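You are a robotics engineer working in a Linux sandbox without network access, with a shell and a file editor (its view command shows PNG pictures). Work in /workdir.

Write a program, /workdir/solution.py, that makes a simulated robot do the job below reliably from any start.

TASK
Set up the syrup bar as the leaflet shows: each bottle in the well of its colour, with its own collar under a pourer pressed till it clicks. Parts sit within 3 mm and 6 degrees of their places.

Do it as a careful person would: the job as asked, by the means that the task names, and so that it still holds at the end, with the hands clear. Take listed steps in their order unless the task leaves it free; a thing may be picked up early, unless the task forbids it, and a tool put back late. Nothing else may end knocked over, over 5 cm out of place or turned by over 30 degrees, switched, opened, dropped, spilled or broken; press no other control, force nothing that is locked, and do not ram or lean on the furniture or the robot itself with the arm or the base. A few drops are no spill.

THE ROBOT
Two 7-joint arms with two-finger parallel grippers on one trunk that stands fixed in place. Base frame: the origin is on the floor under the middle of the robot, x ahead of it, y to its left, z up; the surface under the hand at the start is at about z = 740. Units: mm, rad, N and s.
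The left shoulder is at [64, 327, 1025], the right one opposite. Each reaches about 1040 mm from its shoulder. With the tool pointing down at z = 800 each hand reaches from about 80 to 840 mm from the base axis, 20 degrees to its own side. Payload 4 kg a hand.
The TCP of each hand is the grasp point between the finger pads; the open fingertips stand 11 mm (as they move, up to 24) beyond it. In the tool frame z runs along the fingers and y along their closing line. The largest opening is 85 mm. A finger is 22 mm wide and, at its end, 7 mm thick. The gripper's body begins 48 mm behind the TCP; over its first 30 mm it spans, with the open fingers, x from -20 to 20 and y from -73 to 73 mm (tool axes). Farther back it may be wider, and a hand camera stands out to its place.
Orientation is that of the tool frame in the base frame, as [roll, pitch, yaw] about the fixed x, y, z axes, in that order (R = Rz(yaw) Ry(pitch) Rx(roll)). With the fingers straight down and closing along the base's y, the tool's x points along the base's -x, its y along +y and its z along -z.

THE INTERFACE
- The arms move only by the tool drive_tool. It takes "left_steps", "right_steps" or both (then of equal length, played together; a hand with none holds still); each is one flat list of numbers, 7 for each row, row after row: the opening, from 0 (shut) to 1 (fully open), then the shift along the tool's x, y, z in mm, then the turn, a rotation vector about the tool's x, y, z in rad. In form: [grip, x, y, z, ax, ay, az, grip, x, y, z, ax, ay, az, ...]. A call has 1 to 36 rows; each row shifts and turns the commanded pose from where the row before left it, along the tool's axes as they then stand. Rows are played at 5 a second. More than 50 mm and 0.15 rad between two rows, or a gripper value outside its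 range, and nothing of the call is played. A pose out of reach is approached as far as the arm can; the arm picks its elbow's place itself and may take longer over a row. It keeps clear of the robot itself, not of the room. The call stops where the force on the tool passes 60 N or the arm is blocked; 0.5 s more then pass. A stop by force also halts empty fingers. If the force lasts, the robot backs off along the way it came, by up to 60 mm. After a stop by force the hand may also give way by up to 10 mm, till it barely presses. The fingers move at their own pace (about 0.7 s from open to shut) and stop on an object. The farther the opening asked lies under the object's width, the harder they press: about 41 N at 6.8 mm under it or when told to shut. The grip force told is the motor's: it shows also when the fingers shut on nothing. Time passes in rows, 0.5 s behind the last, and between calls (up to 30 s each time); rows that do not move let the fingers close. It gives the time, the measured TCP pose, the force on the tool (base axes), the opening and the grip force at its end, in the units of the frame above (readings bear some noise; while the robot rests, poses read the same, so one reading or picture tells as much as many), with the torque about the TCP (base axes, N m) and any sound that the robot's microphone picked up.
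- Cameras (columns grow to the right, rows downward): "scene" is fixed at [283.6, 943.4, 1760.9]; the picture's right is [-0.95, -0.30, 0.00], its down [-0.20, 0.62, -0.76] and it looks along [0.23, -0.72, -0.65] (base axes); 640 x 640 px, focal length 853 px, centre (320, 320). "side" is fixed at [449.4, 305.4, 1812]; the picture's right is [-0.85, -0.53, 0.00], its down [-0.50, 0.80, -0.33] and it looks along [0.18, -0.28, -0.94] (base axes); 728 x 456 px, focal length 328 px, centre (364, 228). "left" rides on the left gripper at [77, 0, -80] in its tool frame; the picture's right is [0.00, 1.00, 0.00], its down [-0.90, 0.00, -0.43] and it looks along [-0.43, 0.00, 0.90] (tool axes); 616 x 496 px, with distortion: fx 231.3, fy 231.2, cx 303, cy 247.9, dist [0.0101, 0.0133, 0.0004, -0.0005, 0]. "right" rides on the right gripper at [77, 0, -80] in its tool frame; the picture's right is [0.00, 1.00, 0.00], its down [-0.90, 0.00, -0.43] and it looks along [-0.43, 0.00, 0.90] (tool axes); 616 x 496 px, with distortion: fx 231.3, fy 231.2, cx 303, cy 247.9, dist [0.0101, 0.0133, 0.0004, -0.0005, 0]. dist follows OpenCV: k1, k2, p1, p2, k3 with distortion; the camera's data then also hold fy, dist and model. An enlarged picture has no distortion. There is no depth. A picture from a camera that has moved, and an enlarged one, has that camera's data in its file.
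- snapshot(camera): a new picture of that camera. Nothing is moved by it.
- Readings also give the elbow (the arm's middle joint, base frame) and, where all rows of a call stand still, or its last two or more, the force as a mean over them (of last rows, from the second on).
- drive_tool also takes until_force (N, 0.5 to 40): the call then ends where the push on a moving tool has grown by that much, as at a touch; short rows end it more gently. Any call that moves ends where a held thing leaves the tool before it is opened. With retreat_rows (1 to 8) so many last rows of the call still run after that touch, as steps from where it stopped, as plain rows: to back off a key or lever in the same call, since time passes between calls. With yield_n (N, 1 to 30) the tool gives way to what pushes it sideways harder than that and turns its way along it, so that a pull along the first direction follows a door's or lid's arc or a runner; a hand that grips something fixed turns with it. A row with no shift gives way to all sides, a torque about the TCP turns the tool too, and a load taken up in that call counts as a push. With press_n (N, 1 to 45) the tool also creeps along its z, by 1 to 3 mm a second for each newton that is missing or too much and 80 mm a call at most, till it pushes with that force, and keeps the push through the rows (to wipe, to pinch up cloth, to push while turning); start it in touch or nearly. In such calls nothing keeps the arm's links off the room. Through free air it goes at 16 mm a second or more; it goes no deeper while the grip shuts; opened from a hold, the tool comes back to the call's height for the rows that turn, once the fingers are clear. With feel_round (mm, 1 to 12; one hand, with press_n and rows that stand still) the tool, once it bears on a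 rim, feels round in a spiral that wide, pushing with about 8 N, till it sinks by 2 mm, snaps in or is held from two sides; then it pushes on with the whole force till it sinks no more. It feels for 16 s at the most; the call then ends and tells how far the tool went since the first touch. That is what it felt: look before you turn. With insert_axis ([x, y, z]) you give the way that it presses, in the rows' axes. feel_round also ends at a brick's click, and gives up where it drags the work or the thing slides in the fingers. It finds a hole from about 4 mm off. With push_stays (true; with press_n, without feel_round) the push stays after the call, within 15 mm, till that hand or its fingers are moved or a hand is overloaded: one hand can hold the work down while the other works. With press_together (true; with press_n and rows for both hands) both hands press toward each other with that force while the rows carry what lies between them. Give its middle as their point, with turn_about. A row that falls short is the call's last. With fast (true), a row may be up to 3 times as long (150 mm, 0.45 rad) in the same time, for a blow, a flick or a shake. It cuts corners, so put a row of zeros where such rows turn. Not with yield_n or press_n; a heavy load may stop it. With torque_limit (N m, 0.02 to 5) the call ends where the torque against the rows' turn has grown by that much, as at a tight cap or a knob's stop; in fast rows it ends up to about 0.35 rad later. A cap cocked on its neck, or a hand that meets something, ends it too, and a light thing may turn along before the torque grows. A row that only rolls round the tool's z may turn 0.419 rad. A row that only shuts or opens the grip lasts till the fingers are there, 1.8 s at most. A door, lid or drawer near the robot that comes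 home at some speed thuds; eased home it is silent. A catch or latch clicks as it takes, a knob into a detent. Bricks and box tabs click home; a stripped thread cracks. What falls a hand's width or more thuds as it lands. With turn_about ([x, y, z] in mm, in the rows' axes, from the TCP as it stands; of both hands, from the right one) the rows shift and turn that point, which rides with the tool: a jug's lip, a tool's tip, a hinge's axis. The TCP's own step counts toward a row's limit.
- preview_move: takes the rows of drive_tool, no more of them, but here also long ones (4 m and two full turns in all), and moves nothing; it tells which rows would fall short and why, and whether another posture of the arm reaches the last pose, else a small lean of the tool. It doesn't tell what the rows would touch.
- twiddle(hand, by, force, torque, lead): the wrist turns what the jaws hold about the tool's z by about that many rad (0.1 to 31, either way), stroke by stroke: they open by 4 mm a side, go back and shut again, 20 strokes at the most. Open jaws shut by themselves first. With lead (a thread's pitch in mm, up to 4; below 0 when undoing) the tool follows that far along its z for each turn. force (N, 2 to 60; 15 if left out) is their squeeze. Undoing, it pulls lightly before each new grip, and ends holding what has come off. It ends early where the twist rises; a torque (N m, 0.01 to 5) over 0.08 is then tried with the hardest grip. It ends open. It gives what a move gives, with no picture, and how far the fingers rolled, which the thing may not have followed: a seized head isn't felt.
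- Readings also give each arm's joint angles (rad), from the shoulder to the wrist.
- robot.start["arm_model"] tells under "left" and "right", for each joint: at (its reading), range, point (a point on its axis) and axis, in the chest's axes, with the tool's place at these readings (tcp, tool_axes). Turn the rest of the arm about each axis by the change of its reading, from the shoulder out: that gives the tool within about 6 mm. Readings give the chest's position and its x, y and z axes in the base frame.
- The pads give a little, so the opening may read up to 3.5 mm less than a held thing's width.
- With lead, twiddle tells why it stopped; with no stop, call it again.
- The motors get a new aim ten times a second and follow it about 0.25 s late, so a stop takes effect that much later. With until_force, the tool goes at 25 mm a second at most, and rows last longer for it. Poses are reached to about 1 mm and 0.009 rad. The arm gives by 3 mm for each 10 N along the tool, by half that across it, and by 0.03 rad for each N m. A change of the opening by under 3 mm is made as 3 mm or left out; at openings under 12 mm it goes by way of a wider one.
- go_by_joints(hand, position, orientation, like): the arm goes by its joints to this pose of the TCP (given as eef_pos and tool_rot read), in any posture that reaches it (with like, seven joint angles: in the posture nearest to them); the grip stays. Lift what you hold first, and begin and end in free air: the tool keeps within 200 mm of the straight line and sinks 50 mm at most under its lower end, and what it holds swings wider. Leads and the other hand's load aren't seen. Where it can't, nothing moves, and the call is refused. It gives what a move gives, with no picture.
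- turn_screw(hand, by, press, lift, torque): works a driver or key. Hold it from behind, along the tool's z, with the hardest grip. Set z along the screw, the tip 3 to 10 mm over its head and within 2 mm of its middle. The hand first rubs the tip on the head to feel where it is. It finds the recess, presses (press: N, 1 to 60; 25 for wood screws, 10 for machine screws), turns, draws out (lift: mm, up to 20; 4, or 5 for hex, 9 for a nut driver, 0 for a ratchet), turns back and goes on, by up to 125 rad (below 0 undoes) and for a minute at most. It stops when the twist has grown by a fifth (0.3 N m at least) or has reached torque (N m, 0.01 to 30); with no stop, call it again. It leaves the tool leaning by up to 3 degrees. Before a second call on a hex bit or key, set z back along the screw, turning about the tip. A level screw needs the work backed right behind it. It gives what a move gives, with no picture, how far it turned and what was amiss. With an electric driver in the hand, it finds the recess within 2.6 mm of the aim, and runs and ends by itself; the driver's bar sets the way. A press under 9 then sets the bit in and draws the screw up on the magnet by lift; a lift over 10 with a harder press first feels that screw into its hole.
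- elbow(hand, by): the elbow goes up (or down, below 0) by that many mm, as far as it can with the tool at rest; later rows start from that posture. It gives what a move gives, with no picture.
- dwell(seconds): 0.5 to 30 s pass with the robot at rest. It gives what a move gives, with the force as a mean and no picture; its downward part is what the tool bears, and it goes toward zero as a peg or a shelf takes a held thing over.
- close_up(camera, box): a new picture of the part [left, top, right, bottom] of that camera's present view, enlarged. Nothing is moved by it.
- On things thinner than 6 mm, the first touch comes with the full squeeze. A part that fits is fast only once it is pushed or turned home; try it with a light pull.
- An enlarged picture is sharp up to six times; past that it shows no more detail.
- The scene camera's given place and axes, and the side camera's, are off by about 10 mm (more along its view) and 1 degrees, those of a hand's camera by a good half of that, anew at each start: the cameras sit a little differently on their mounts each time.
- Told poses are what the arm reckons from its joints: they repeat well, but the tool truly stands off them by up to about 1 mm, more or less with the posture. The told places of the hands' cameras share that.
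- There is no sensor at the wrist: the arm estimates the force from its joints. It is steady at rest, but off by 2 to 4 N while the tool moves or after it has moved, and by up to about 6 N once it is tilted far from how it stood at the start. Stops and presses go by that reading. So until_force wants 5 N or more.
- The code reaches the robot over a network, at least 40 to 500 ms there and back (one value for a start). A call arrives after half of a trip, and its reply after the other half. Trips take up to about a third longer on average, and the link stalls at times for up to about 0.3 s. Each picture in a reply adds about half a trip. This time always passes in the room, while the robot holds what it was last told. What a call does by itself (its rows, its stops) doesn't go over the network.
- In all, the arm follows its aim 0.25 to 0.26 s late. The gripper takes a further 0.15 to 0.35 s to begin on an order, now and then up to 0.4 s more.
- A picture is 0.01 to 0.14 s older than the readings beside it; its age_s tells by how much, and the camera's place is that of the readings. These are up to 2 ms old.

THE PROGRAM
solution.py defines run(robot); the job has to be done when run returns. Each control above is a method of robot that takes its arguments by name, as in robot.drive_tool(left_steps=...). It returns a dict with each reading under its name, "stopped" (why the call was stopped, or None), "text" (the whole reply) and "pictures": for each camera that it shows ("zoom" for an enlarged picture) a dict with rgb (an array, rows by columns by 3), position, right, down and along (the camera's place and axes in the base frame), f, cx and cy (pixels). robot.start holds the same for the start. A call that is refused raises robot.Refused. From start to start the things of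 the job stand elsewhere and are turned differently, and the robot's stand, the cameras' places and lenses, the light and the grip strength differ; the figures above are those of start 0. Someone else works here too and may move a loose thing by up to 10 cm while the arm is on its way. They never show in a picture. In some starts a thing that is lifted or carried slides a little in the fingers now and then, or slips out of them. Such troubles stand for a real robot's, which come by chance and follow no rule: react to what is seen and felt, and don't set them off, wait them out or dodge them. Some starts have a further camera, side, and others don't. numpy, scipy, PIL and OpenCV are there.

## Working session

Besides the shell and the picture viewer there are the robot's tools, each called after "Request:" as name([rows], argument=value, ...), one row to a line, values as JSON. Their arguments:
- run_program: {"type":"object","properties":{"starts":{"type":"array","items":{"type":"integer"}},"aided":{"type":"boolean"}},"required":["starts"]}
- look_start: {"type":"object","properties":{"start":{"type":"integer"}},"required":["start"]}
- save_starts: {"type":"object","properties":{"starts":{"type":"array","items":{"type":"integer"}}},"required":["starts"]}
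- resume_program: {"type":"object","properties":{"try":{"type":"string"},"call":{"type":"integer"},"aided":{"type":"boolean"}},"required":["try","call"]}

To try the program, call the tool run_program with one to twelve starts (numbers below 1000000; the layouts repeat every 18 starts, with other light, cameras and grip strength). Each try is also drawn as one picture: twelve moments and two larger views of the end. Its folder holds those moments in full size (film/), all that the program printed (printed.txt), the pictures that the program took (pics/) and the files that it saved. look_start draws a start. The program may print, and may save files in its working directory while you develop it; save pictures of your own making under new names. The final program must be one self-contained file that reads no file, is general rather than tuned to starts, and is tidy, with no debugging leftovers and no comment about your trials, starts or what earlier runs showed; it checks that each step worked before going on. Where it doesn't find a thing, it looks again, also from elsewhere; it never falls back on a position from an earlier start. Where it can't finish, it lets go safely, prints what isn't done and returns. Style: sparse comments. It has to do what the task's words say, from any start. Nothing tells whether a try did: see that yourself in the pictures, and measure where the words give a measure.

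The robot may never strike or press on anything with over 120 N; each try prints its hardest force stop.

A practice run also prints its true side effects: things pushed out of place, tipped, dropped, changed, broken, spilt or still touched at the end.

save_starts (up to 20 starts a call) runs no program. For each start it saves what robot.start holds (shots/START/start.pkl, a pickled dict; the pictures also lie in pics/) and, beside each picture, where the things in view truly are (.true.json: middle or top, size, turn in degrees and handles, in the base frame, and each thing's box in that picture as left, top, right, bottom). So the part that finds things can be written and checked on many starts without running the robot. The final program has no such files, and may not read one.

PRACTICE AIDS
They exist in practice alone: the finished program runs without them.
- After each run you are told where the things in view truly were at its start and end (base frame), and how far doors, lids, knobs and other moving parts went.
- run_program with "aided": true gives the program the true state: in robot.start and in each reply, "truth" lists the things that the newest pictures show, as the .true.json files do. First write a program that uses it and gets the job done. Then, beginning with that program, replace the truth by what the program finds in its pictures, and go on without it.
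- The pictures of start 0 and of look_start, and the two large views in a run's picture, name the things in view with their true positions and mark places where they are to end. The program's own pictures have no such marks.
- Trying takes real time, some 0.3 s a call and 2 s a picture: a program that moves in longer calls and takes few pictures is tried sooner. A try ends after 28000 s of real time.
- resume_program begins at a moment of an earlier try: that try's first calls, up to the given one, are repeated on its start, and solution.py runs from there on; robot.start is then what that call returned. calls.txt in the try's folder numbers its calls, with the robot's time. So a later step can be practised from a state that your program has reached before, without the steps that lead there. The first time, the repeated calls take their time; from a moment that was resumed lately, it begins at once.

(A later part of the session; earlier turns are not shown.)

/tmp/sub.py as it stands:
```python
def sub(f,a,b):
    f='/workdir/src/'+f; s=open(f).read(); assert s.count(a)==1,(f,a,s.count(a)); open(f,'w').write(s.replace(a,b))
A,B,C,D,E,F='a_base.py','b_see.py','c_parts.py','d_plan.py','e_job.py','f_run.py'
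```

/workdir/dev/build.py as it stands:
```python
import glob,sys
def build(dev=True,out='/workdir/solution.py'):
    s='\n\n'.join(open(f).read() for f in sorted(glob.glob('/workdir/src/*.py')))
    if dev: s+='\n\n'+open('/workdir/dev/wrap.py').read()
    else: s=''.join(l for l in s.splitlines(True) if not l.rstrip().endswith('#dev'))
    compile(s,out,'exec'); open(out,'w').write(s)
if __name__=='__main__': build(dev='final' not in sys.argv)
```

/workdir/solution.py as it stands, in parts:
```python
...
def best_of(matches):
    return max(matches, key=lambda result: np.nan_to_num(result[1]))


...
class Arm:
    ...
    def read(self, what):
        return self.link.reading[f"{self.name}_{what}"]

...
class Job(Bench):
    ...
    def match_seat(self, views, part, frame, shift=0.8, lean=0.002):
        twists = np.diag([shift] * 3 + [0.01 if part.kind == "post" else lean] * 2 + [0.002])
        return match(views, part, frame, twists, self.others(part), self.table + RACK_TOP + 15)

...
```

```bash
cd /workdir; cat src/e_job.py
```

```text
class Failure(Exception):
    pass


class NoWay(Failure):
    pass


class Link:
    """The robot's controls, with the newest readings and the count of clicks heard."""

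    def __init__(self, robot):
        self.robot, self.reading, self.clicks = robot, robot.start, 0

    def call(self, control, **arguments):
        try:
            reply = getattr(self.robot, control)(**arguments)
        except self.robot.Refused as refusal:
            raise Failure(f"{control} was refused: {refusal}") from None
        count_call(reply)  #dev
        if "left_eef_pos" in reply:
            self.reading = reply
        self.clicks += sum(row.startswith("heard") and ("snap" in row or "click" in row)
                           for row in reply["text"].splitlines())
        return reply


class Arm:
    def __init__(self, link, name):
        self.link, self.name, self.side = link, name, 1 if name == "left" else -1
        start = link.reading
        self.shoulder = np.array([60.0, 330.0 * self.side, 0]) + start["chest position"]
        self.eye, self.lens = Eye(), start["pictures"][name]
        self.opening, self.aim = 1.0, self.tool
        self.rest = pose(attitude(15 * self.side, 12), (400, 490 * self.side, 1130))

    def read(self, what):
        return self.link.reading[f"{self.name}_{what}"]

    @property
    def tool(self):
        return pose(Rotation.from_euler("xyz", self.read("tool_rot")).as_matrix(), self.read("eef_pos"))

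    @property
    def gap(self):
        return self.read("finger_gap")

    def rows(self, tools, split=True):
        rows, at = [], self.aim
        for tool in tools:
            step = np.linalg.inv(at) @ tool
            count = int(max(np.linalg.norm(step[:3, 3]) / 49, np.radians(angle_between(at, tool)) / 0.147)) + 1
            swing = Rotation.from_matrix(step[:3, :3]).as_rotvec() / (count if split else 1)
            for k in range(count if split else 1):
                shift = Rotation.from_rotvec(-k * swing).apply(step[:3, 3]) / (count if split else 1)
                rows.append([self.opening, *shift, *swing])
            at = tool
        return np.array(rows)

    def drive(self, tools, **options):
        """Plays these tool poses. Returns why the arm stopped early, or None."""
        rows = self.rows(tools)
        for first in range(0, len(rows), 36):
            reply = self.link.call("drive_tool", **{f"{self.name}_steps": rows[first:first + 36].ravel().tolist()},
                                   **options)
            if reply["stopped"]:
                break
        tool, aim = self.tool, tools[-1]
        astray = np.linalg.norm((tool - aim)[:3, 3]) > 2.5 or angle_between(tool, aim) > 0.7
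        trust = 1.0 if reply["stopped"] or astray else 0.25
        swing = Rotation.from_matrix(aim[:3, :3].T @ tool[:3, :3]).as_rotvec()
        self.aim = pose(aim[:3, :3] @ cv2.Rodrigues(trust * swing)[0], (aim + trust * (tool - aim))[:3, 3])
        log(" ", self.name, len(rows), options, "at", tool[:3, 3], attitude_angles(tool).round(1), "err", (tool - aim)[:3, 3], "F", self.read("contact_force"), "gap", self.gap, "q", np.degrees(self.read("joint angles")).round(), notes(reply))  #dev
        return reply["stopped"]

    def move(self, tool, speed=45.0):
        return self.drive([*line(self.aim, tool, speed), tool])

    def creep(self, tool, force, step=5.0):
        """Moves slowly and stops at a touch. Returns whether it touched."""
        count = int(np.linalg.norm((tool - self.aim)[:3, 3]) / step) + 1
        way = [pose(tool[:3, :3], at) for at in np.linspace(self.aim[:3, 3], tool[:3, 3], count + 1)[1:]]
        return self.drive(way, until_force=force) is not None

    def press(self, force, rows, along=np.zeros(3), **options):
        way = [shifted(self.aim, along * (k + 1) / rows) for k in range(rows)]
        self.drive(way, press_n=force, insert_axis=(-self.aim[2, :3]).tolist(), **options)
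        self.aim = self.tool

    def rise(self, tool):
        """Goes up to the pose, also where a push has left the commanded pose below the measured one."""
        for _ in range(3):
            if self.move(tool, 30) or self.tool[2, 3] > tool[2, 3] - 2.5:
                break

    def open_to(self, gap):
        self.opening = float(np.clip(gap / WIDE, 0, 1))
        return self.drive([self.aim] * 2)

    def holds(self, width):
        return self.read("grasp_force") > 5 and width - 4.5 < self.gap < width + 2.5

    def reaches(self, tools):
        tools = tools[np.unique(np.linspace(0, len(tools) - 1, 36).round().astype(int))]
        try:
            reply = self.link.call("preview_move", **{f"{self.name}_steps": self.rows(tools, False).ravel().tolist()})
        except Failure:
            return False
        if "every row is in reach" not in reply["text"]: log("  preview:", reply["text"][:260])  #dev
        return "every row is in reach" in reply["text"]

    def unwind(self):
        """Goes to the resting pose in the plain elbow-up posture."""
        self.move(shifted(self.aim, UP * max(0, 1110 - self.aim[2, 3])))
        if self.aim[0, 3] > 560:
            self.move(pose(self.aim[:3, :3], (520, self.aim[1, 3], 1130)))
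        self.link.call("go_by_joints", hand=self.name, position=self.rest[:3, 3].tolist(), like=ELBOW_UP,
                       orientation=Rotation.from_matrix(self.rest[:3, :3]).as_euler("xyz").tolist())
        self.aim = self.tool

    def look(self, points=None):
        """A picture of the whole view, or an enlarged one around these points."""
        whole = View(self.lens, self.eye, self.tool, self.gap)
        frame = [0, 0, *whole.size.tolist()]
        if points is not None:
            uv = whole.project(points).clip(0, whole.size)
            half = np.clip((np.ptp(uv, axis=0) / whole.size).max() * 0.6, 1 / 10, 1 / 2) * whole.size
            middle = ((uv.min(0) + uv.max(0)) / 2).clip(half, whole.size - half)
            frame = np.r_[middle - half, middle + half].astype(int).tolist()
        picture = self.link.call("close_up", camera=self.name, box=frame)["pictures"]["zoom"]
        view = View(picture, self.eye, self.tool, self.gap)
        keep(view)  #dev
        return view


# For each kind: height of its origin in the finished bar, and how far it goes down from the first touch.
SEATS = {"bottle": (WELL_FLOOR, 29), "collar": (WELL_FLOOR + 122, 26), "pourer": (WELL_FLOOR + 137, 11),
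         "cup": (WELL_FLOOR, 29), "post": (WELL_FLOOR, 29), "sign": (WELL_FLOOR + 190, 18)}
LIFT, HOVER, ABOVE = 42.0, 60.0, 15.0


class Plan:
    """How an arm takes a part and where it sets it: at its goal if final, else at a stopover on the table."""

    def __init__(self, cost, arm, part, grasp, pick, pick_gap, place, place_gap, final):
        self.cost, self.arm, self.part, self.grasp, self.final = cost, arm, part, grasp, final
        self.pick, self.pick_gap, self.place, self.place_gap = pick, pick_gap, place, place_gap
        self.held = np.linalg.inv(grasp.frame)
        self.target = place @ self.held
        self.rise = ABOVE + final * SEATS[part.kind][1]

    def over_target(self):
        return shifted(self.target @ np.linalg.inv(self.held), UP * self.rise)


def cheapest(plans, count):
    """So many of each arm's plans, the cheapest first."""
    kept = []
    for plan in sorted(plans, key=lambda plan: plan.cost):
        if sum(other.arm is plan.arm for other in kept) < count:
            kept.append(plan)
    return kept


class Bench:
    """What is known of the table, and the planning over it."""

    def __init__(self, arms):
        self.arms, self.active = arms, None
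        self.rack = self.leaflet = self.block = None
        self.failed_picks = []
        self.parts = ([Part(kind, colour) for kind in ("bottle", "collar") for colour in FLAVOURS]
                      + [Part(kind) for kind in ["pourer"] * 5 + ["cup", "post", "post", "sign"]])

    @property
    def table(self):
        return TABLE if self.rack is None else self.rack[2, 3]

    def fixtures(self):
        solids = []
        if self.rack is not None:
            solids += [Solid(self.rack, (RACK_FRONT, RACK_BACK), (-RACK_END, RACK_END), (0, RACK_TOP - 0.5)),
                       Solid(self.rack, (RACK_FRONT, RACK_BACK), (-RACK_END - 16, RACK_END + 16), (0, 6))]
        if self.leaflet is not None:
            solids += [Solid(self.leaflet @ LEAFLET_LEAN, (-6, 10), (-216, 216), (0, 330)),
                       Solid(self.leaflet, (40, 200), (-216, 216), (0, 70))]
        if self.block is not None:
            solids.append(Solid(self.block, (-61, 61), (-26, 26), (0, 30)))
        return solids

    def solids(self, arm, without=None):
        idle = next(other for other in self.arms if other is not arm)
        solids = self.fixtures() + [Solid(pose(pos=idle.rest[:3, 3]), zs=(-30, 450), radius=115)]
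        return solids + [solid for part in self.parts if part is not without and part.frame is not None
                         for solid in solids_of(part)]

    def ends(self, arm, part, frame, grasps, margins, rise, fine=False):
        """For each of the grasps, the best few tool poses at this frame: (cost, pose, finger opening)."""
        solids, ends = self.solids(arm, part), {}
        for width in {grasp.width for grasp in grasps}:
            group = [grasp for grasp in grasps if grasp.width == width]
            tools = twins(part, frame, fine)[None] @ np.array([grasp.frame for grasp in group])[:, None]
            rated = rate(arm.shoulder, tools.reshape(-1, 4, 4), np.add(width, margins), solids, self.table, rise,
                         solids_of(part, frame))
            for grasp, own, cost, gap in zip(group, tools, *np.reshape(rated, (2, len(group), -1))):
                for failed in self.failed_picks:
                    off = np.linalg.norm((own - failed)[:, :3, 3], axis=1) + angle_between(own, failed)
                    cost += 2 * ramp(off, 70, 0)
                ends[grasp] = [(cost[k], own[k], gap[k]) for k in np.argsort(cost)[:3] if np.isfinite(cost[k])]
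        return {grasp: ends[grasp] for grasp in grasps if ends[grasp]}

    def picks(self, part, frame, fine=False):
        grasps = grasps_for(part, frame, fine)
        return {arm: self.ends(arm, part, frame, grasps, (18, 9, 5)[:2 + fine], LIFT, fine) for arm in self.arms}

    def plans(self, part, picks, goal, final=True):
        """Ways to set the part at goal after one of these picks, the best first."""
        plans, rise = [], ABOVE + final * SEATS[part.kind][1]
        for arm, own in picks.items():
            grasps = [grasp for grasp in own if grasp.final or not final]
            for grasp, places in self.ends(arm, part, goal, grasps, (12, 7), rise).items():
                for pick, place in product(own[grasp], places):
                    cost = (pick[0] + place[0] + grasp.cost + 0.3 * (arm is not self.active)
                            + angle_between(pick[1], place[1]) / 400)
                    plans.append(Plan(cost, arm, part, grasp, *pick[1:], *place[1:], final))
        return cheapest(plans, 24)

    def stopovers(self, part):
        """Free places in easy reach where the part can be set down and taken anew."""
        spots = grid(np.arange(400, 561, 20.0), np.arange(-420, 421, 20.0), self.table + 12).reshape(-1, 3)
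        solids = self.solids(self.arms[0], part)
        room = clearance(spots[:, None], 0.0, solids, 200.0 if part.kind == "sign" else 90.0)
        cost = -room + np.linalg.norm(spots[:, :2] - (450, self.rack[1, 3]), axis=1) / 10
        for _ in range(3):
            spot = spots[cost.argmin()]
            if room[cost.argmin()] > (165 if part.kind == "sign" else 42):
                rest = part.rests[0]
                for yaw in range(0, 180 if part.kind == "sign" else 360, 30) if len(rest.yaws) > 1 else (0,):
                    yield pose(turn("z", yaw), (spot[0], spot[1], self.table)) @ rest.frame
            cost[np.linalg.norm(spots - spot, axis=1) < 120] = np.inf

    def options(self, part, goal):
        """Plans that take the part to its goal or, if that is too awkward, to a stopover, the best first."""
        for fine in (False, True):
            picks = self.picks(part, part.frame, fine)
            direct, relayed = self.plans(part, picks, goal), []
            least = direct[0].cost if direct else np.inf
            for spot in self.stopovers(part) if least > 4.2 and part.kind != "post" else ():
                first = cheapest(self.plans(part, picks, spot, final=False), 8)
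                second = self.plans(part, self.picks(part, spot), goal) if first else []
                if second and second[0].cost < least - 0.5:
                    relayed += first
                    total = first[0].cost + second[0].cost
                    for plan in first:
                        plan.cost = 1 + 0.6 * plan.cost + second[0].cost
                    if total < 6:
                        break
            yield from cheapest(direct + relayed, 30)
            if part.kind == "sign" and part.rest is not part.rests[0]:
                return (yield from self.shifts(part, picks))

    def shifts(self, part, picks):
        """Plans that lay a fallen sign down where it can be stood up."""
        plans = []
        for spot, yaw in product(self.stopovers(part), (0, 180)):
            lying = spot @ pose(turn("z", yaw)) @ part.rest.frame
            for second in self.plans(part, self.picks(part, lying), spot, final=False)[:1]:
                for plan in self.plans(part, picks, lying, final=False):
                    plan.cost += second.cost
                    plans.append(plan)
        return cheapest(plans, 12)

    def empty_way(self, arm, start, end, gap, squeeze):
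        return route(arm.shoulder, start, end, gap, self.solids(arm), self.table, squeeze)

    def carry_way(self, plan, start, end, squeeze):
        part, arm = plan.part, plan.arm
        if part.kind == "sign":
            load = box(np.linspace(-156, 156, 27), (-12, 12), (0, 50))
        else:
            load = np.vstack([ring(radius, z, 8) for radius, low, high in part.solids
                              for z in np.linspace(low, high, int((high - low) / 30) + 2)])
        return route(arm.shoulder, start, end, plan.grasp.width, self.solids(arm, part), self.table, squeeze,
                     apply(plan.held, load), keep_tilt=part.kind in ("bottle", "cup") and part.rest is part.rests[0])

    def hover(self, arm, tool, least=HOVER):
        """The pose over this one from which the open hand looks."""
        tools = np.array([shifted(tool, UP * up) for up in least + np.arange(0, 150, 25)])
        tools = within_reach(arm.shoulder, tools, FULL_REACH)
        room = clearance(*arm_spheres(arm.shoulder, tools, WIDE), self.solids(arm))
        return tools[np.minimum(room, 8).argmax()]
```

```bash
cd /workdir; sed -n 1,300p src/f_run.py
```

```text
# Where the left hand looks from: x, y, z, azimuth and tilt. The right hand's places are their mirror images.
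TABLE_STATIONS = ((400, 420, 1120, 0, 15), (620, 470, 1130, 0, 20), (400, 90, 1120, 0, 15), (720, 150, 1070, -15, 30))
RACK_STATIONS = ((-40, 110, 1000, -100, 20), (-60, 60, 1000, 70, 8))
SLIDES = np.eye(6)[:2]
ROLL = 22.0
MOST_MISSES = 10


def stations(arm, places, offset):
    return [pose(attitude(azimuth * arm.side, tilt), np.add((x, y * arm.side, z), offset))
            for x, y, z, azimuth, tilt in places]


class Job(Bench):
    def __init__(self, robot):
        self.link = Link(robot)
        super().__init__([Arm(self.link, "left"), Arm(self.link, "right")])
        self.wells, self.surveys = {}, 0

    def kind(self, kind, placed=None):
        return [part for part in self.parts if part.kind == kind and placed in (None, part.placed)]

    def go(self, arm, tool):
        """Takes the empty hand to the pose, after the other one has gone to rest."""
        if self.active not in (None, arm):
            self.go(self.active, self.active.rest)
        self.active = arm
        for _ in range(2):
            way = self.empty_way(arm, arm.aim, tool, arm.gap, MOST_SQUEEZE)
            if way is not None and arm.reaches(way):
                if arm.drive([*way, way[-1]]):
                    raise Failure("the arm was stopped on its way")
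                return
            log("  no way", way is None)  #dev
            arm.unwind()
        if tool is not arm.rest:
            raise NoWay("the arm has no way there")

    def visit(self, arm, tools):
        """Takes the hand in turn to those of the poses that are free and in reach."""
        for tool in tools:
            room = clearance(*arm_spheres(arm.shoulder, tool[None], WIDE), self.solids(arm))[0]
            if room > 20 and np.isfinite(strain(arm.shoulder, tool)):
                try:
                    self.go(arm, tool)
                except NoWay:
                    continue
                yield tool

    def lookouts(self, arm, point, distance=300.0):
        """Two poses from which this hand's camera sees the point from different sides."""
        rots = np.array([attitude(azimuth, tilt) for azimuth in range(0, 360, 20) for tilt in (0, 15, 30, 45, 60)])
        along = rots @ CAMERA_AXES[2]
        tools = pose(rots, point - distance * along - rots @ CAMERA_AT)
        room = clearance(*arm_spheres(arm.shoulder, tools, WIDE), self.solids(arm))
        cost = np.where(room > 25, strain(arm.shoulder, tools), np.inf) + 4 * ramp(along[:, 2], -0.95, -0.5)
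        for _ in range(2):
            best = cost.argmin()
            yield tools[best]
            cost = cost + 3 * ramp(along @ along[best], 0.8, 1)

    def survey(self, focus=None):
        """Looks over the table, each time from somewhat different places and closely at the focus."""
        first = not self.wells
        offset = np.array([(0, 0, 0), (-50, 40, 0), (-20, -60, -15), (-70, -20, 10)][self.surveys % 4])
        self.surveys += 1
        views, close = [], []
        for arm in sorted(self.arms, key=lambda arm: arm is not self.active):
            own = [arm.look() for _ in self.visit(arm, stations(arm, TABLE_STATIONS, offset))]
            if first and own:
                balance(own)
                if self.rack is None:
                    frame, score = search(own, RACK_REST, (450, 900, -400, 400), 4, TABLE)[0]
                    log("rack", frame[:3, 3], score)  #dev
                    self.rack = frame if score > 0.6 else None
            views += own
            if self.rack is not None:
                for _ in self.visit(arm, stations(arm, RACK_STATIONS, offset * (0.5, 1, 0) + (*self.rack[:2, 3], 0))):
                    views.append(arm.look())
                    if first:
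                        close += [views[-1], arm.look(apply(self.rack, flat((-50, 60), (-80, 80), RACK_TOP)))]
            if focus is not None and (focus[1] > 0) == (arm.side > 0):
                for _ in self.visit(arm, self.lookouts(arm, focus)):
                    views += [arm.look(), arm.look(focus + ring(110, 0, 8))]
        if not views:
            raise Failure("the hands cannot get to where they look from")
        if first:
            self.measure_rack(close)
        self.find_parts(views)

    def measure_rack(self, views):
        if len({id(view.eye) for view in views}) == 2:
            yaw = np.degrees(np.arctan2(self.rack[1, 0], self.rack[0, 0]))
            self.rack, share = calibrate(views, np.r_[self.rack[:3, 3], yaw])
            labels = np.array([apply(self.rack, grid(np.arange(-55, -40, 2), y + np.arange(-27, 28, 2), RACK_TOP))
                               for _, y in WELLS]).reshape(6, -1, 3)
            seen = np.array([[view.sample(np.where(view.map("hand"), np.float32("nan"), view.map(colour)), labels)
                              for view in views] for colour in FLAVOURS])
            shown = np.nanmean(seen, (1, 3))
            wells = linear_sum_assignment(-np.nan_to_num(shown))[1]
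            log("calibrated", self.rack[:3, 3], np.degrees(self.rack[1, 0]), share, [a.eye.mount * [1, 1, 1, 1e3, 1e3, 1e3] for a in self.arms], wells, shown[range(5), wells])  #dev
            if share > 0.8 and shown[range(5), wells].min() > 0.2:
                self.wells = dict(zip(FLAVOURS + (None,), WELLS[[*wells, *np.setdiff1d(range(6), wells)]]))
                return
        self.rack = None
        for arm in self.arms:
            arm.eye.mount = np.zeros(6)
        raise Failure("the rack and its labels were not made out")

    def find_parts(self, views):
        rack = [solid.corners for solid in self.fixtures()[:2]]
        frame, score = search(views, LEAFLET_REST, (700, 1050, -450, 450), 4, self.table, rack)[0]
        self.leaflet = frame if score > 0.8 or self.leaflet is None else self.leaflet
        log("leaflet", frame[:3, 3], score)  #dev
        block = Part("block")
        for quality, frame in sightings(views, block, block.rests[0], self.region(), self.table, rack, 3)[:1]:
            self.block = frame if quality > 0.45 else self.block
            log("block", frame[:3, 3], quality)  #dev
        groups = {}
        for part in self.parts:
            if not part.settled:
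                groups.setdefault(part.name, []).append(part)
        for group in sorted(groups.values(), key=lambda group: group[0].small):
            before = [part.frame for part in group if part.frame is not None]
            found = self.sight(views, group, False)
            if len(found) < len(group):
                found += self.sight(views, group, True)
            for part, frame in zip(group, found + [None] * len(group)):
                part.frame = frame
                part.sure = frame is not None and any(np.linalg.norm((frame - old)[:3, 3]) < 4 for old in before)

    def region(self, on_rack=False, overhang=0.0):
        front, back, end = (RACK_FRONT, RACK_BACK, RACK_END) if on_rack else (TABLE_FRONT, TABLE_BACK, TABLE_END)
        return np.repeat(self.rack[:2, 3], 2) + (front - overhang, back, -end, end)

    def rests_on(self, part, frame, on_rack):
        """Whether it would rest so on the rack or on the table, whose edges may themselves look like a lying post."""
        x, y, _ = apply(np.linalg.inv(self.rack), np.vstack(part.hulls(frame))).T
        over_rack = RACK_FRONT < x.mean() < RACK_BACK and abs(y.mean()) < RACK_END
        return over_rack == on_rack and ((x > TABLE_FRONT + 20) & (abs(y) < TABLE_END - 20)).any()

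    def sight(self, views, group, on_rack):
        """Frames at which parts of this sort show on the table or on the rack's top, the likeliest first."""
        part, found = group[0], []
        for k, rest in enumerate(part.rests):
            if rest.marks:
                region = self.region(on_rack, np.linalg.norm(part.middle(rest.frame)[:2]))
                seen = sightings(views, part, rest, region, self.table + on_rack * RACK_TOP,
                                 self.screens(part, on_rack), len(group) + 4)
            else:
                seen = self.posts_in_block(views, part) if part.kind == "post" and not on_rack else []
            doubt = (0.8 if k and part.kind != "pourer" else 1) * (0.7 if on_rack else 1)
            found += [(quality * doubt, frame) for quality, frame in seen if self.rests_on(part, frame, on_rack)]
        found.sort(key=lambda sighting: -sighting[0])
        log("seen", part.name, on_rack * "on rack", [(round(q, 2), *f[:2, 3].round(1).tolist(), round(f[2, 2])) for q, f in found[:len(group) + 2]])  #dev
        frames = []
        for quality, frame in found:
            apart = [np.linalg.norm((part.hulls(frame)[0] - part.hulls(other)[0]).mean(0)) for other in frames]
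            if quality > 0.33 and min(apart, default=np.inf) > (19 if part.small else 27):
                frames.append(frame)
        return frames[:len(group)]

    def posts_in_block(self, views, post):
        for hole in apply(self.block, [(33, 0, 0), (-33, 0, 0)]) if self.block is not None else ():
            frame, share = fit(views, post, pose(pos=hole), 1.5 * SLIDES, (2.5, 1.5, 1), floor=hole[2] + BLOCK_TOP + 8)
            yield 2.2 * np.nan_to_num(share), frame

    def screens(self, part, on_rack=False):
        """Bodies that may hide this loose part or be mistaken for it."""
        hulls = [hull for other in self.parts if other.frame is not None and other is not part
                 and (other.settled or part.small and not other.small) for hull in other.hulls()]
        if part.small and not on_rack:
            hulls += [solid.corners for solid in self.fixtures()[:3]]
        if self.block is not None and (part.small or part.kind == "post"):
            hulls.append(apply(self.block, box((-66, 66), (-31, 31), (0, BLOCK_TOP))))
        return hulls

    def others(self, part):
        return [hull for other in self.parts if other is not part and other.frame is not None for hull in other.hulls()]

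    def check_around(self, arm, target):
        """Makes sure that the loose parts near the target still lie where they were seen."""
        view = arm.look()
        for part in self.parts:
            radius = 220 if part.small else 350
            if part.settled or part.frame is None or np.linalg.norm(part.middle() - target.middle()) > radius:
                continue
            hidden = in_front(view, self.others(part), part.middle())
            hidden += self.screens(part, part.frame[2, 3] > self.table + 30)
            share = fit([view], part, part.frame, 2 * SLIDES, (2.5, 1.5, 1), hidden)[1]
            log("   around", part.name, round(share, 2), part.sure)  #dev
            if share < 0.2 and not part.sure:
                raise Failure(f"the {part.name} is not where it was")

    def inspect(self, arm, part):
        """Takes the part's pose from a close look. Returns the share of its outline that bears this out."""
        guesses = part.lookalikes()
        view = arm.look(np.vstack([hull for guess in guesses for hull in part.hulls(guess)]))
        floor = self.table + BLOCK_TOP + 8 if part.kind == "post" and part.rest is part.rests[0] else 0.0
        matches = [match([view], part, guess, table_twists(part.rest_at(guess), 2.5), self.others(part), floor)
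                   for guess in guesses]
        frame, share = best_of(matches)
        if share < matches[0][1] + (0.03 if part.small else 0.12):
            frame, share = matches[0]
        log("inspect", part.name, (frame - part.frame)[:3, 3], angle_between(frame, part.frame).round(1), round(share, 2), "colour 1 at", frame[:3, 3])  #dev
        note_fit("inspect", part, frame, part.frame, share)  #dev
        if not share > 0.5:
            part.perched = False
            raise Failure(f"the {part.name} is not where it was")
        part.frame = frame
        return share

    def goals(self, part, any_colour=False):
        """The free places that this part may have in the finished bar."""
        height = self.table + SEATS[part.kind][0]
        colours = self.wells if any_colour or part.kind == "pourer" else [part.colour]
        if part.kind in ("bottle", "cup"):
            spots = apply(self.rack, [(*self.wells[colour], 0) for colour in colours])
        elif part.kind == "post":
            spots = apply(self.rack, np.c_[HOLES, [0, 0]])
        elif part.kind == "sign":
            a, b = (apply(post.frame, (0, 0, 200)) for post in self.kind("post"))
            return [pose(turn("z", np.degrees(np.arctan2(*(a - b)[1::-1]))), (*(a + b)[:2] / 2, height))]
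        else:
            spots = [bottle.frame[:3, 3] for bottle in self.kind("bottle") if bottle.colour in colours]
        taken = [other.frame[:2, 3] for other in self.parts
                 if other.settled and other is not part and SEATS[other.kind] == SEATS[part.kind]]
        return [pose(pos=(*spot[:2], height)) for spot in spots
                if all(np.linalg.norm(spot[:2] - other) > 20 for other in taken)]

    def choose(self, parts):
        """The part that is easiest to place now, with its goal. One that lies on the rack goes first."""
        rated = []
        for part in (part for part in parts if part.frame is not None):
            picks, on_rack = self.picks(part, part.frame), part.perched or part.frame[2, 3] > self.table + 30
            for goal in self.goals(part):
                cost = min([plan.cost for plan in self.plans(part, picks, goal)[:1]] + [9])
                rated.append((cost + 2 * part.misses - 6 * on_rack, part, goal))
        if not rated:
            raise Failure(f"the {parts[0].name} is not in sight")
        return min(rated, key=lambda entry: entry[0])[1:]

    def approach(self, part, goal):
        """Brings a hand over the part. Returns the plan by which it is to take and place it."""
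        refusals = []
        for plan in self.options(part, goal):
            arm, lifted = plan.arm, shifted(plan.pick, UP * LIFT)
            hover = self.hover(arm, plan.pick, max(HOVER, self.table + 180 - plan.pick[2, 3]))
            if refusals.count(arm) > 3 or self.empty_way(arm, arm.rest, hover, WIDE, PLANNED_SQUEEZE) is None:
                continue
            way = self.carry_way(plan, lifted, plan.over_target(), PLANNED_SQUEEZE)
            if way is None:
                continue
            log("plan", part.name, arm.name, round(plan.cost, 2), "direct" if plan.final else "relay", "pick", plan.pick[:3, 3], attitude_angles(plan.pick).round(), plan.pick_gap, "place", plan.place[:3, 3], attitude_angles(plan.place).round(), plan.place_gap)  #dev
            try:
                self.go(arm, hover)
                if arm.reaches(np.array([plan.pick, lifted, *way[::2], way[-1], plan.place])):
                    return plan
                if arm not in refusals:
                    arm.unwind()
            except NoWay:
                pass
            refusals.append(arm)
        raise NoWay(f"there is no way to place the {part.name}")

    def close_in(self, arm, part, tool):
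        """Corrects the tool's pose at the part by a close look. None if the part lies too differently for that."""
        self.check_around(arm, part)
        if arm.move(self.hover(arm, tool)):
            raise Failure("the arm was stopped on its way")
        known = part.frame
        shift, swing = (5, 8) if self.inspect(arm, part) > 0.68 else (2, 4)
        if np.linalg.norm((part.frame - known)[:3, 3]) > shift or angle_between(part.frame, known) > swing:
            return None
        return part.frame @ np.linalg.inv(known) @ tool

    def roll_free(self, part):
        """Rolls a pourer that lies too close to something a little toward open space, under the fingertips."""
        yaw, options = np.degrees(np.arctan2(*part.frame[1::-1, 2])), []
        top = (*apply(part.frame, (0, 0, 9))[:2], part.hulls()[0][:, 2].max())
        leans = [(90, 0), (-90, 0), *product((0, 180), range(-45, 46, 15))]
        for arm, side in product(self.arms, (90, -90)):
            way, solids = turn("z", yaw + side)[:, 0], self.solids(arm, part)
            tools = np.array([pose(attitude(yaw + azimuth, tilt), top - 3 * way)
                              @ pose(pos=(10 * np.sign(tilt), 0, -tip_reach(0))) for azimuth, tilt in leans])
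            costs = sum(rate(arm.shoulder, shifted(tools, way * along), (0,), solids, self.table, LIFT)[0]
                        for along in (0, ROLL))
            room = clearance(np.vstack(part.hulls())[None] + way * ROLL, 0.0, solids)[0]
            options += [(cost - room, arm, tool, way) for cost, tool in zip(costs, tools) if cost < np.inf and room > 0]
        if not options:
            raise Failure("a pourer lies where it cannot be taken")
        _, arm, tool, way = min(options, key=lambda option: option[0])
        log("roll", arm.name, _, tool[:3, 3], attitude_angles(tool), way)  #dev
        self.go(arm, self.hover(arm, tool, self.table + 180 - tool[2, 3]))
        tool = self.close_in(arm, part, tool)
        if tool is not None:
            arm.open_to(0)
            arm.move(shifted(tool, UP * 14))
            arm.creep(shifted(tool, UP * -3), 6)
            if arm.tool[2, 3] > tool[2, 3] - 2:
```

```bash
cd /workdir; sed -n 301,600p src/f_run.py
```

```text
                arm.press(7, 3)
                arm.press(7, 10, way * ROLL)
                part.frame, part.sure = shifted(part.frame, way * ROLL / 2), False
            self.withdraw()

    def take(self, plan):
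        """Grips the part after a close look. Returns False if that look calls for a new plan."""
        arm, part, width = plan.arm, plan.part, plan.grasp.width
        pick = self.close_in(arm, part, plan.pick)
        if pick is None:
            return False
        plan.pick, part.perched = pick, False
        arm.open_to(plan.pick_gap)
        if (arm.move(shifted(plan.pick, UP * min(LIFT, 26 + plan.pick_gap / 6)))
                or arm.creep(plan.pick, 8) and arm.tool[2, 3] > plan.pick[2, 3] + 2):
            raise Failure(f"the fingers met something over the {part.name}")
        arm.open_to(width - 4 if part.kind == "cup" else 0)
        if not arm.holds(width):
            arm.open_to(plan.pick_gap)
            raise Failure(f"the fingers missed the {part.name}")
        plan.held = shifted(plan.held, apply(np.linalg.inv(arm.tool), plan.pick[:3, 3]) * (1, 0, 1))
        return True

    def carry(self, plan, end):
        way = self.carry_way(plan, plan.arm.aim, end, MOST_SQUEEZE)
        if way is None or plan.arm.drive([*way, way[-1]]):
            raise Failure(f"the {plan.part.name} was not carried to its place")

    def in_hand(self, plan):
        """Looks whether the held part has slid, and if so takes its new pose in the hand. Returns the picture."""
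        arm, part = plan.arm, plan.part
        if not arm.holds(plan.grasp.width):
            raise Failure(f"the {part.name} slipped out")
        frame = arm.tool @ plan.held
        view = arm.look(np.vstack(part.hulls(frame)))
        x, y, z = arm.tool[:3, :3].T
        pivot, none = apply(frame, plan.grasp.point), np.zeros(3)
        twists = np.block([[x, none], [z, none], [none, y], [y, none], [none, x], [none, z]])
        still, share = match([view], part, frame, twists * np.c_[[0.4, 0.4, 0.003, 0.3, 0.003, 0.003]], pivot=pivot)
        slid, better = best_of(match([view], part, shifted(still, -UP * drop), twists[:3] * np.c_[[3, 3, 0.06]],
                                     pivot=pivot) for drop in (0, 9, 18, 27))
        log("  in hand", arm.tool[:3, :3].T @ (still - frame)[:3, 3], angle_between(still, frame).round(1), round(share, 2), "loose", arm.tool[:3, :3].T @ (slid - frame)[:3, 3], angle_between(slid, frame).round(1), round(better, 2), "SLID" if better > share + 0.1 else "")  #dev
        note_fit("hand", part, slid if better > share + 0.1 else still, frame, share, pivot)  #dev
        plan.held = np.linalg.inv(arm.tool) @ (slid if better > share + 0.1 and part.kind != "sign" else still)
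        return view

    def rack_offset(self, view, part, frame):
        """How far the rack shows from its known place in this picture: the arm's own error in this posture."""
        hidden = [hull for other in self.parts if other.frame is not None
                  for hull in other.hulls(frame if other is part else None)]
        seen, share = fit([view], Rack, self.rack, 0.8 * SLIDES, (2, 1.2, 1), hidden)
        log("  rack offset", (seen - self.rack)[:2, 3], round(share, 2))  #dev
        return (seen - self.rack)[:3, 3] if share > 0.6 else np.zeros(3)

    def line_up(self, plan):
        """Brings the held part over its target, however it sits in the hand. Returns the last picture."""
        for _ in range(3):
            before = plan.held
            view = self.in_hand(plan)
            if np.linalg.norm((plan.held - before)[:3, 3]) < 2 and angle_between(plan.held, before) < 2:
                break
            plan.arm.rise(shifted(plan.arm.aim, UP * max(0, (plan.over_target() - plan.arm.aim)[2, 3])))
            self.carry(plan, plan.over_target())
        return view

    def insert(self, plan):
        """Lowers the held part into or onto its seat, feeling for it where it catches."""
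        arm, part, depth = plan.arm, plan.part, SEATS[plan.part.kind][1]
        pecks = np.vstack([(0, 0, 0), ring(1, 0, 6)[[0, 3, 1, 4, 2, 5]], ring(2, 0, 8)[[0, 4, 2, 6, 1, 5, 3, 7]]])
        for peck in pecks @ turn("z", attitude_angles(plan.place)[0]).T * (1.4 if part.kind == "post" else 2.4):
            offset = self.rack_offset(self.line_up(plan), part, arm.tool @ plan.held)
            place = shifted(plan.target, offset + peck) @ np.linalg.inv(plan.held)
            arm.move(shifted(place, UP * (plan.rise - 4)))
            arm.creep(shifted(place, UP * -5), 6)
            touched = left = arm.tool[2, 3] - place[2, 3]
            if touched > depth + 7:
                raise Failure(f"something is in the {part.name}'s way")
            if left > 2.5 and arm.holds(plan.grasp.width):
                if part.kind in ("collar", "pourer", "sign"):
                    arm.press(9, 3, feel_round=3.5)
                else:
                    arm.press(10, 4)
                if 2.5 < arm.tool[2, 3] - place[2, 3] < touched - 3:
                    arm.creep(pose(place[:3, :3], (*arm.aim[:2, 3], place[2, 3] - 3)), 10)
                left = arm.tool[2, 3] - place[2, 3]
            log("  remaining", round(touched, 1), round(left, 1))  #dev
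            if left < max(5, 0.38 * depth) or touched - left > 0.7 * depth:
                return
            arm.rise(shifted(place, UP * plan.rise))
        raise Failure(f"the {part.name} does not go in")

    def set_down(self, plan):
        """Lowers the held part onto the table."""
        self.line_up(plan)
        plan.arm.creep(shifted(plan.over_target(), UP * -(plan.rise + 4)), 6)

    def let_go(self, plan):
        arm = plan.arm
        arm.open_to(plan.place_gap)
        arm.rise(shifted(arm.tool, UP * LIFT))
        arm.move(self.hover(arm, plan.place))
        arm.open_to(WIDE)

    def put_back(self, plan):
        """Returns the held part to where it was taken from, or sets it down where the hand is."""
        arm = plan.arm
        back = plan.part.frame @ pose(plan.part.frame[:3, :3].T @ (plan.pick @ np.linalg.inv(plan.grasp.frame))[:3, :3])
        plan.target, plan.rise, plan.place, plan.place_gap = back, LIFT, plan.pick, plan.pick_gap
        arm.rise(shifted(arm.tool, UP * ABOVE))
        try:
            self.carry(plan, plan.over_target())
            self.set_down(plan)
        except Failure:
            plan.place = pose(arm.aim[:3, :3], (*arm.aim[:2, 3], self.table + 20))
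            if arm.holds(plan.grasp.width):
                arm.creep(plan.place, 6)
            plan.place = arm.tool
        self.let_go(plan)

    def close_views(self, arm, part):
        for _ in self.visit(arm, self.lookouts(arm, part.middle(), 280.0 if part.kind == "sign" else 230.0)):
            yield arm.look(np.vstack(part.hulls()))

    def match_seat(self, views, part, frame, shift=0.8, lean=0.002):
        twists = np.diag([shift] * 3 + [0.01 if part.kind == "post" else lean] * 2 + [0.002])
        return match(views, part, frame, twists, self.others(part), self.table + RACK_TOP + 15)

    def search_seats(self, part):
        """Looks whether the lost part sits in a seat nearby, upright or cocked. If so, it is to be taken from there."""
        lost, depth = part.frame, SEATS[part.kind][1]
        leans = Rotation.from_rotvec(np.vstack([ring(0.18, 0, 7), ring(0.48, 0, 12)])).as_matrix()
        cocked = pose(leans, UP * depth) @ pose(pos=-0.3 * depth * UP)
        for seat in self.goals(part, any_colour=True):
            if lost is None or np.linalg.norm((seat - lost)[:2, 3]) < 60:
                part.frame = seat
                views = list(self.close_views(self.arms[int(seat[1, 3] < 0)], part))
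                guesses = [self.match_seat(views, part, guess, 2.5, 0.06)[0] for guess in seat @ cocked]
                part.frame, share = best_of(self.match_seat(views, part, guess, lean=0.01) for guess in [seat] + guesses)
                log("seat", part.name, seat[:3, 3], (part.frame - seat)[:3, 3], angle_between(part.frame, seat).round(1), round(share, 2))  #dev
                note_fit("seat", part, part.frame, seat, share)  #dev
                if share > 0.6 and len(views) == 2:
                    part.perched = True
                    return
        part.frame = lost

    def seated(self, arm, part):
        """Looks whether the part sits at its goal, from other sides too if there is doubt."""
        from_here = [] if part.kind == "sign" else [arm.look(np.vstack(part.hulls()))]
        for view in chain(from_here, self.close_views(arm, part)):
            frame, share = self.match_seat([view], part, part.frame)
            log("confirm", part.name, (frame - part.frame)[:3, 3], angle_between(frame, part.frame).round(1), round(share, 2))  #dev
            note_fit("confirm", part, frame, part.frame, share)  #dev
            if share > 0.6:
                if part.kind == "post":
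                    part.frame = shifted(frame, -self.rack_offset(view, part, frame))
                return True
        return False

    def click(self, part):
        """Presses the pourer home with the fingertips, on both sides of its spout. Returns whether it clicked."""
        heard, top = self.link.clicks, apply(part.frame, (0, 0, 18.5))
        tools = np.array([pose(attitude(azimuth, tilt), top) @ pose(pos=(10, 0, -tip_reach(15)))
                          for tilt in (6, 12, 20, 28) for azimuth in range(0, 360, 15)])
        options = []
        for arm in self.arms:
            costs = rate(arm.shoulder, tools, (15,), self.solids(arm, part), self.table, 45)[0]
            options += [(cost + attitude_angles(tool)[1] / 15 + (arm is not self.active), arm, tool)
                        for cost, tool in zip(costs, tools) if np.isfinite(cost)]
        for _, arm, tool in sorted(options, key=lambda option: option[0])[:2]:
            self.go(arm, shifted(tool, UP * 45))
            arm.open_to(15)
            arm.move(shifted(tool, UP * 16))
            arm.creep(shifted(tool, UP * -6), 6)
            if arm.tool[2, 3] > tool[2, 3] - 3.5:
                for force in (22, 32, 40, 45):
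                    if self.link.clicks == heard:
                        arm.press(force, 7)
                if self.link.clicks == heard:
                    arm.creep(shifted(arm.aim, UP * -6), 10, 1.0)
            arm.rise(shifted(tool, UP * 50))
            arm.open_to(WIDE)
            if self.link.clicks > heard:
                return True
        return False

    def place(self, part, goal):
        """One go at a part: to its goal, or to a stopover from which the goal is easier."""
        try:
            plan = self.approach(part, goal)
        except NoWay:
            if part.kind == "pourer" and part.frame[2, 2] < 0.7:
                return self.roll_free(part)
            raise
        try:
            if not self.take(plan):
                return
        except Failure:
            self.failed_picks.append(plan.pick)
            raise
        arm, heard = plan.arm, self.link.clicks
        try:
            if arm.move(shifted(plan.pick, UP * LIFT), 20):
                raise Failure(f"the {part.name} was not lifted")
            self.carry(plan, plan.over_target())
            if plan.final:
                self.insert(plan)
            else:
                self.set_down(plan)
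        except Failure:
            if arm.holds(plan.grasp.width):
                self.put_back(plan)
                raise
            part.frame = pose(part.frame[:3, :3], (*(arm.tool @ plan.held)[:2, 3], part.frame[2, 3]))
            raise Failure(f"the {part.name} slipped out") from None
        part.frame, part.sure = goal if plan.final else plan.target, False
        self.let_go(plan)
        if plan.final:
            if not self.seated(arm, part):
                raise Failure(f"the {part.name} is not in its place")
            part.perched = True
            if part.kind == "pourer" and self.link.clicks == heard and not self.click(part):
                raise Failure("a pourer did not click")
            part.placed, part.perched = True, False

    def withdraw(self):
        arm = self.active
        if arm is not None:
            arm.rise(shifted(arm.tool, UP * np.clip(self.table + 200 - arm.tool[2, 3], LIFT, 80)))
            arm.open_to(WIDE)

    def step(self, kind):
        """Places all parts of a kind. After a mishap it looks over the table anew."""
        troubled = None
        while self.kind(kind, False):
            left = self.kind(kind, False)
            part = troubled or left[0]
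            try:
                if troubled:
                    self.withdraw()
                    for other in left:
                        if other.frame is None or other is part and not part.perched:
                            self.search_seats(other)
                    self.survey(None if part.frame is None else part.middle())
                    troubled = None
                checkpoint(self)  #dev
                part, goal = self.choose(left)
                self.place(part, goal)
                part.misses += 0.5 * (not part.placed)
                if part.misses > MOST_MISSES:
                    raise Failure(f"the {part.name} cannot be brought to its place")
            except Failure as failure:
                log("FAILURE", failure)  #dev
                part.misses += 1
                if part.misses > MOST_MISSES:
                    raise
                print(f"Looking again: {failure}.")
                troubled = part

    def find_rack(self):
        if self.wells: return  #dev
        for arm in self.arms:
            arm.unwind()
        for attempts_left in (2, 1, 0):
            try:
                return self.survey()
            except Failure:
                if not attempts_left:
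                    raise

    def work(self):
        try:
            self.find_rack()
            for kind in SEATS:
                self.step(kind)
        except Failure as failure:
            print(f"Stopped: {failure}.")
        try:
            self.withdraw()
            if self.active is not None:
                self.go(self.active, self.active.rest)
        except Failure as failure:
            print(f"The hand did not get back to rest: {failure}.")
        left = [part.name for part in self.parts if not part.placed]
        print(f"Not done: {', '.join(left)}." if left else "The syrup bar is set up.")


def run(robot):
    Job(robot).work()
```

```bash
cd /workdir; rm -f dev/inject.txt; python3 dev/build.py final; wc solution.py; awk 'length>120{print FILENAME": "FNR": "length}' solution.py; python3 -m pyflakes solution.py 2>&1 | head; grep -n "log(\|note_fit\|keep(\|checkpoint\|count_call\|#dev" solution.py; python3 - <<'E'
import ast,re
s=open('/workdir/solution.py').read()
t=ast.parse(s)
names=set()
for n in ast.walk(t):
    if isinstance(n,(ast.FunctionDef,ast.ClassDef)): names.add(n.name)
    if isinstance(n,ast.Name) and isinstance(n.ctx,ast.Store): names.add(n.id)
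    if isinstance(n,ast.Attribute) and isinstance(n.ctx,ast.Store): names.add(n.attr)
    if isinstance(n,ast.alias): names.add(n.asname or n.name)
for n in sorted(names):
    if len(re.findall(r'\b'+n+r'\b',s))<2: print('once',n)
# unused locals
for f in ast.walk(t):
    if isinstance(f,ast.FunctionDef):
        st={n.id for n in ast.walk(f) if isinstance(n,ast.Name) and isinstance(n.ctx,ast.Store)}|{a.arg for a in f.args.args}
        ld={n.id for n in ast.walk(f) if isinstance(n,ast.Name) and isinstance(n.ctx,ast.Load)}
        u=st-ld-{'_','self'}
        if u: print(f.name,u)
E
grep -n "#" solution.py
```

```text
 1803 11423 93487 solution.py
solution.py: 1660: 121
python3.13: No module named pyflakes
14:# In the rack's frame: origin on the table amid the wells, x toward the post holes.
81:# Hue range in degrees and least saturation, once the table's colour is balanced.
321:# Weights on red, green and blue that rise from the table (or from white) into each stuff.
1080:# For each kind: height of its origin in the finished bar, and how far it goes down from the first touch.
1238:# Where the left hand looks from: x, y, z, azimuth and tilt. The right hand's places are their mirror images.
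```

```bash
cd /workdir; python3 - <<'E'
exec(open('/tmp/sub.py').read())
sub(F, """                guesses = [self.match_seat(views, part, guess, 2.5, 0.06)[0] for guess in seat @ cocked]
                part.frame, share = best_of(self.match_seat(views, part, guess, lean=0.01) for guess in [seat] + guesses)
""", """                guesses = [seat] + [self.match_seat(views, part, guess, 2.5, 0.06)[0] for guess in seat @ cocked]
                part.frame, share = best_of(self.match_seat(views, part, guess, lean=0.01) for guess in guesses)
""")
E
python3 dev/build.py final; awk 'length>120{print FILENAME": "FNR": "length}' solution.py; md5sum solution.py
```

```text
2f81121f169f8a97306e8687083f8cbd  solution.py
```

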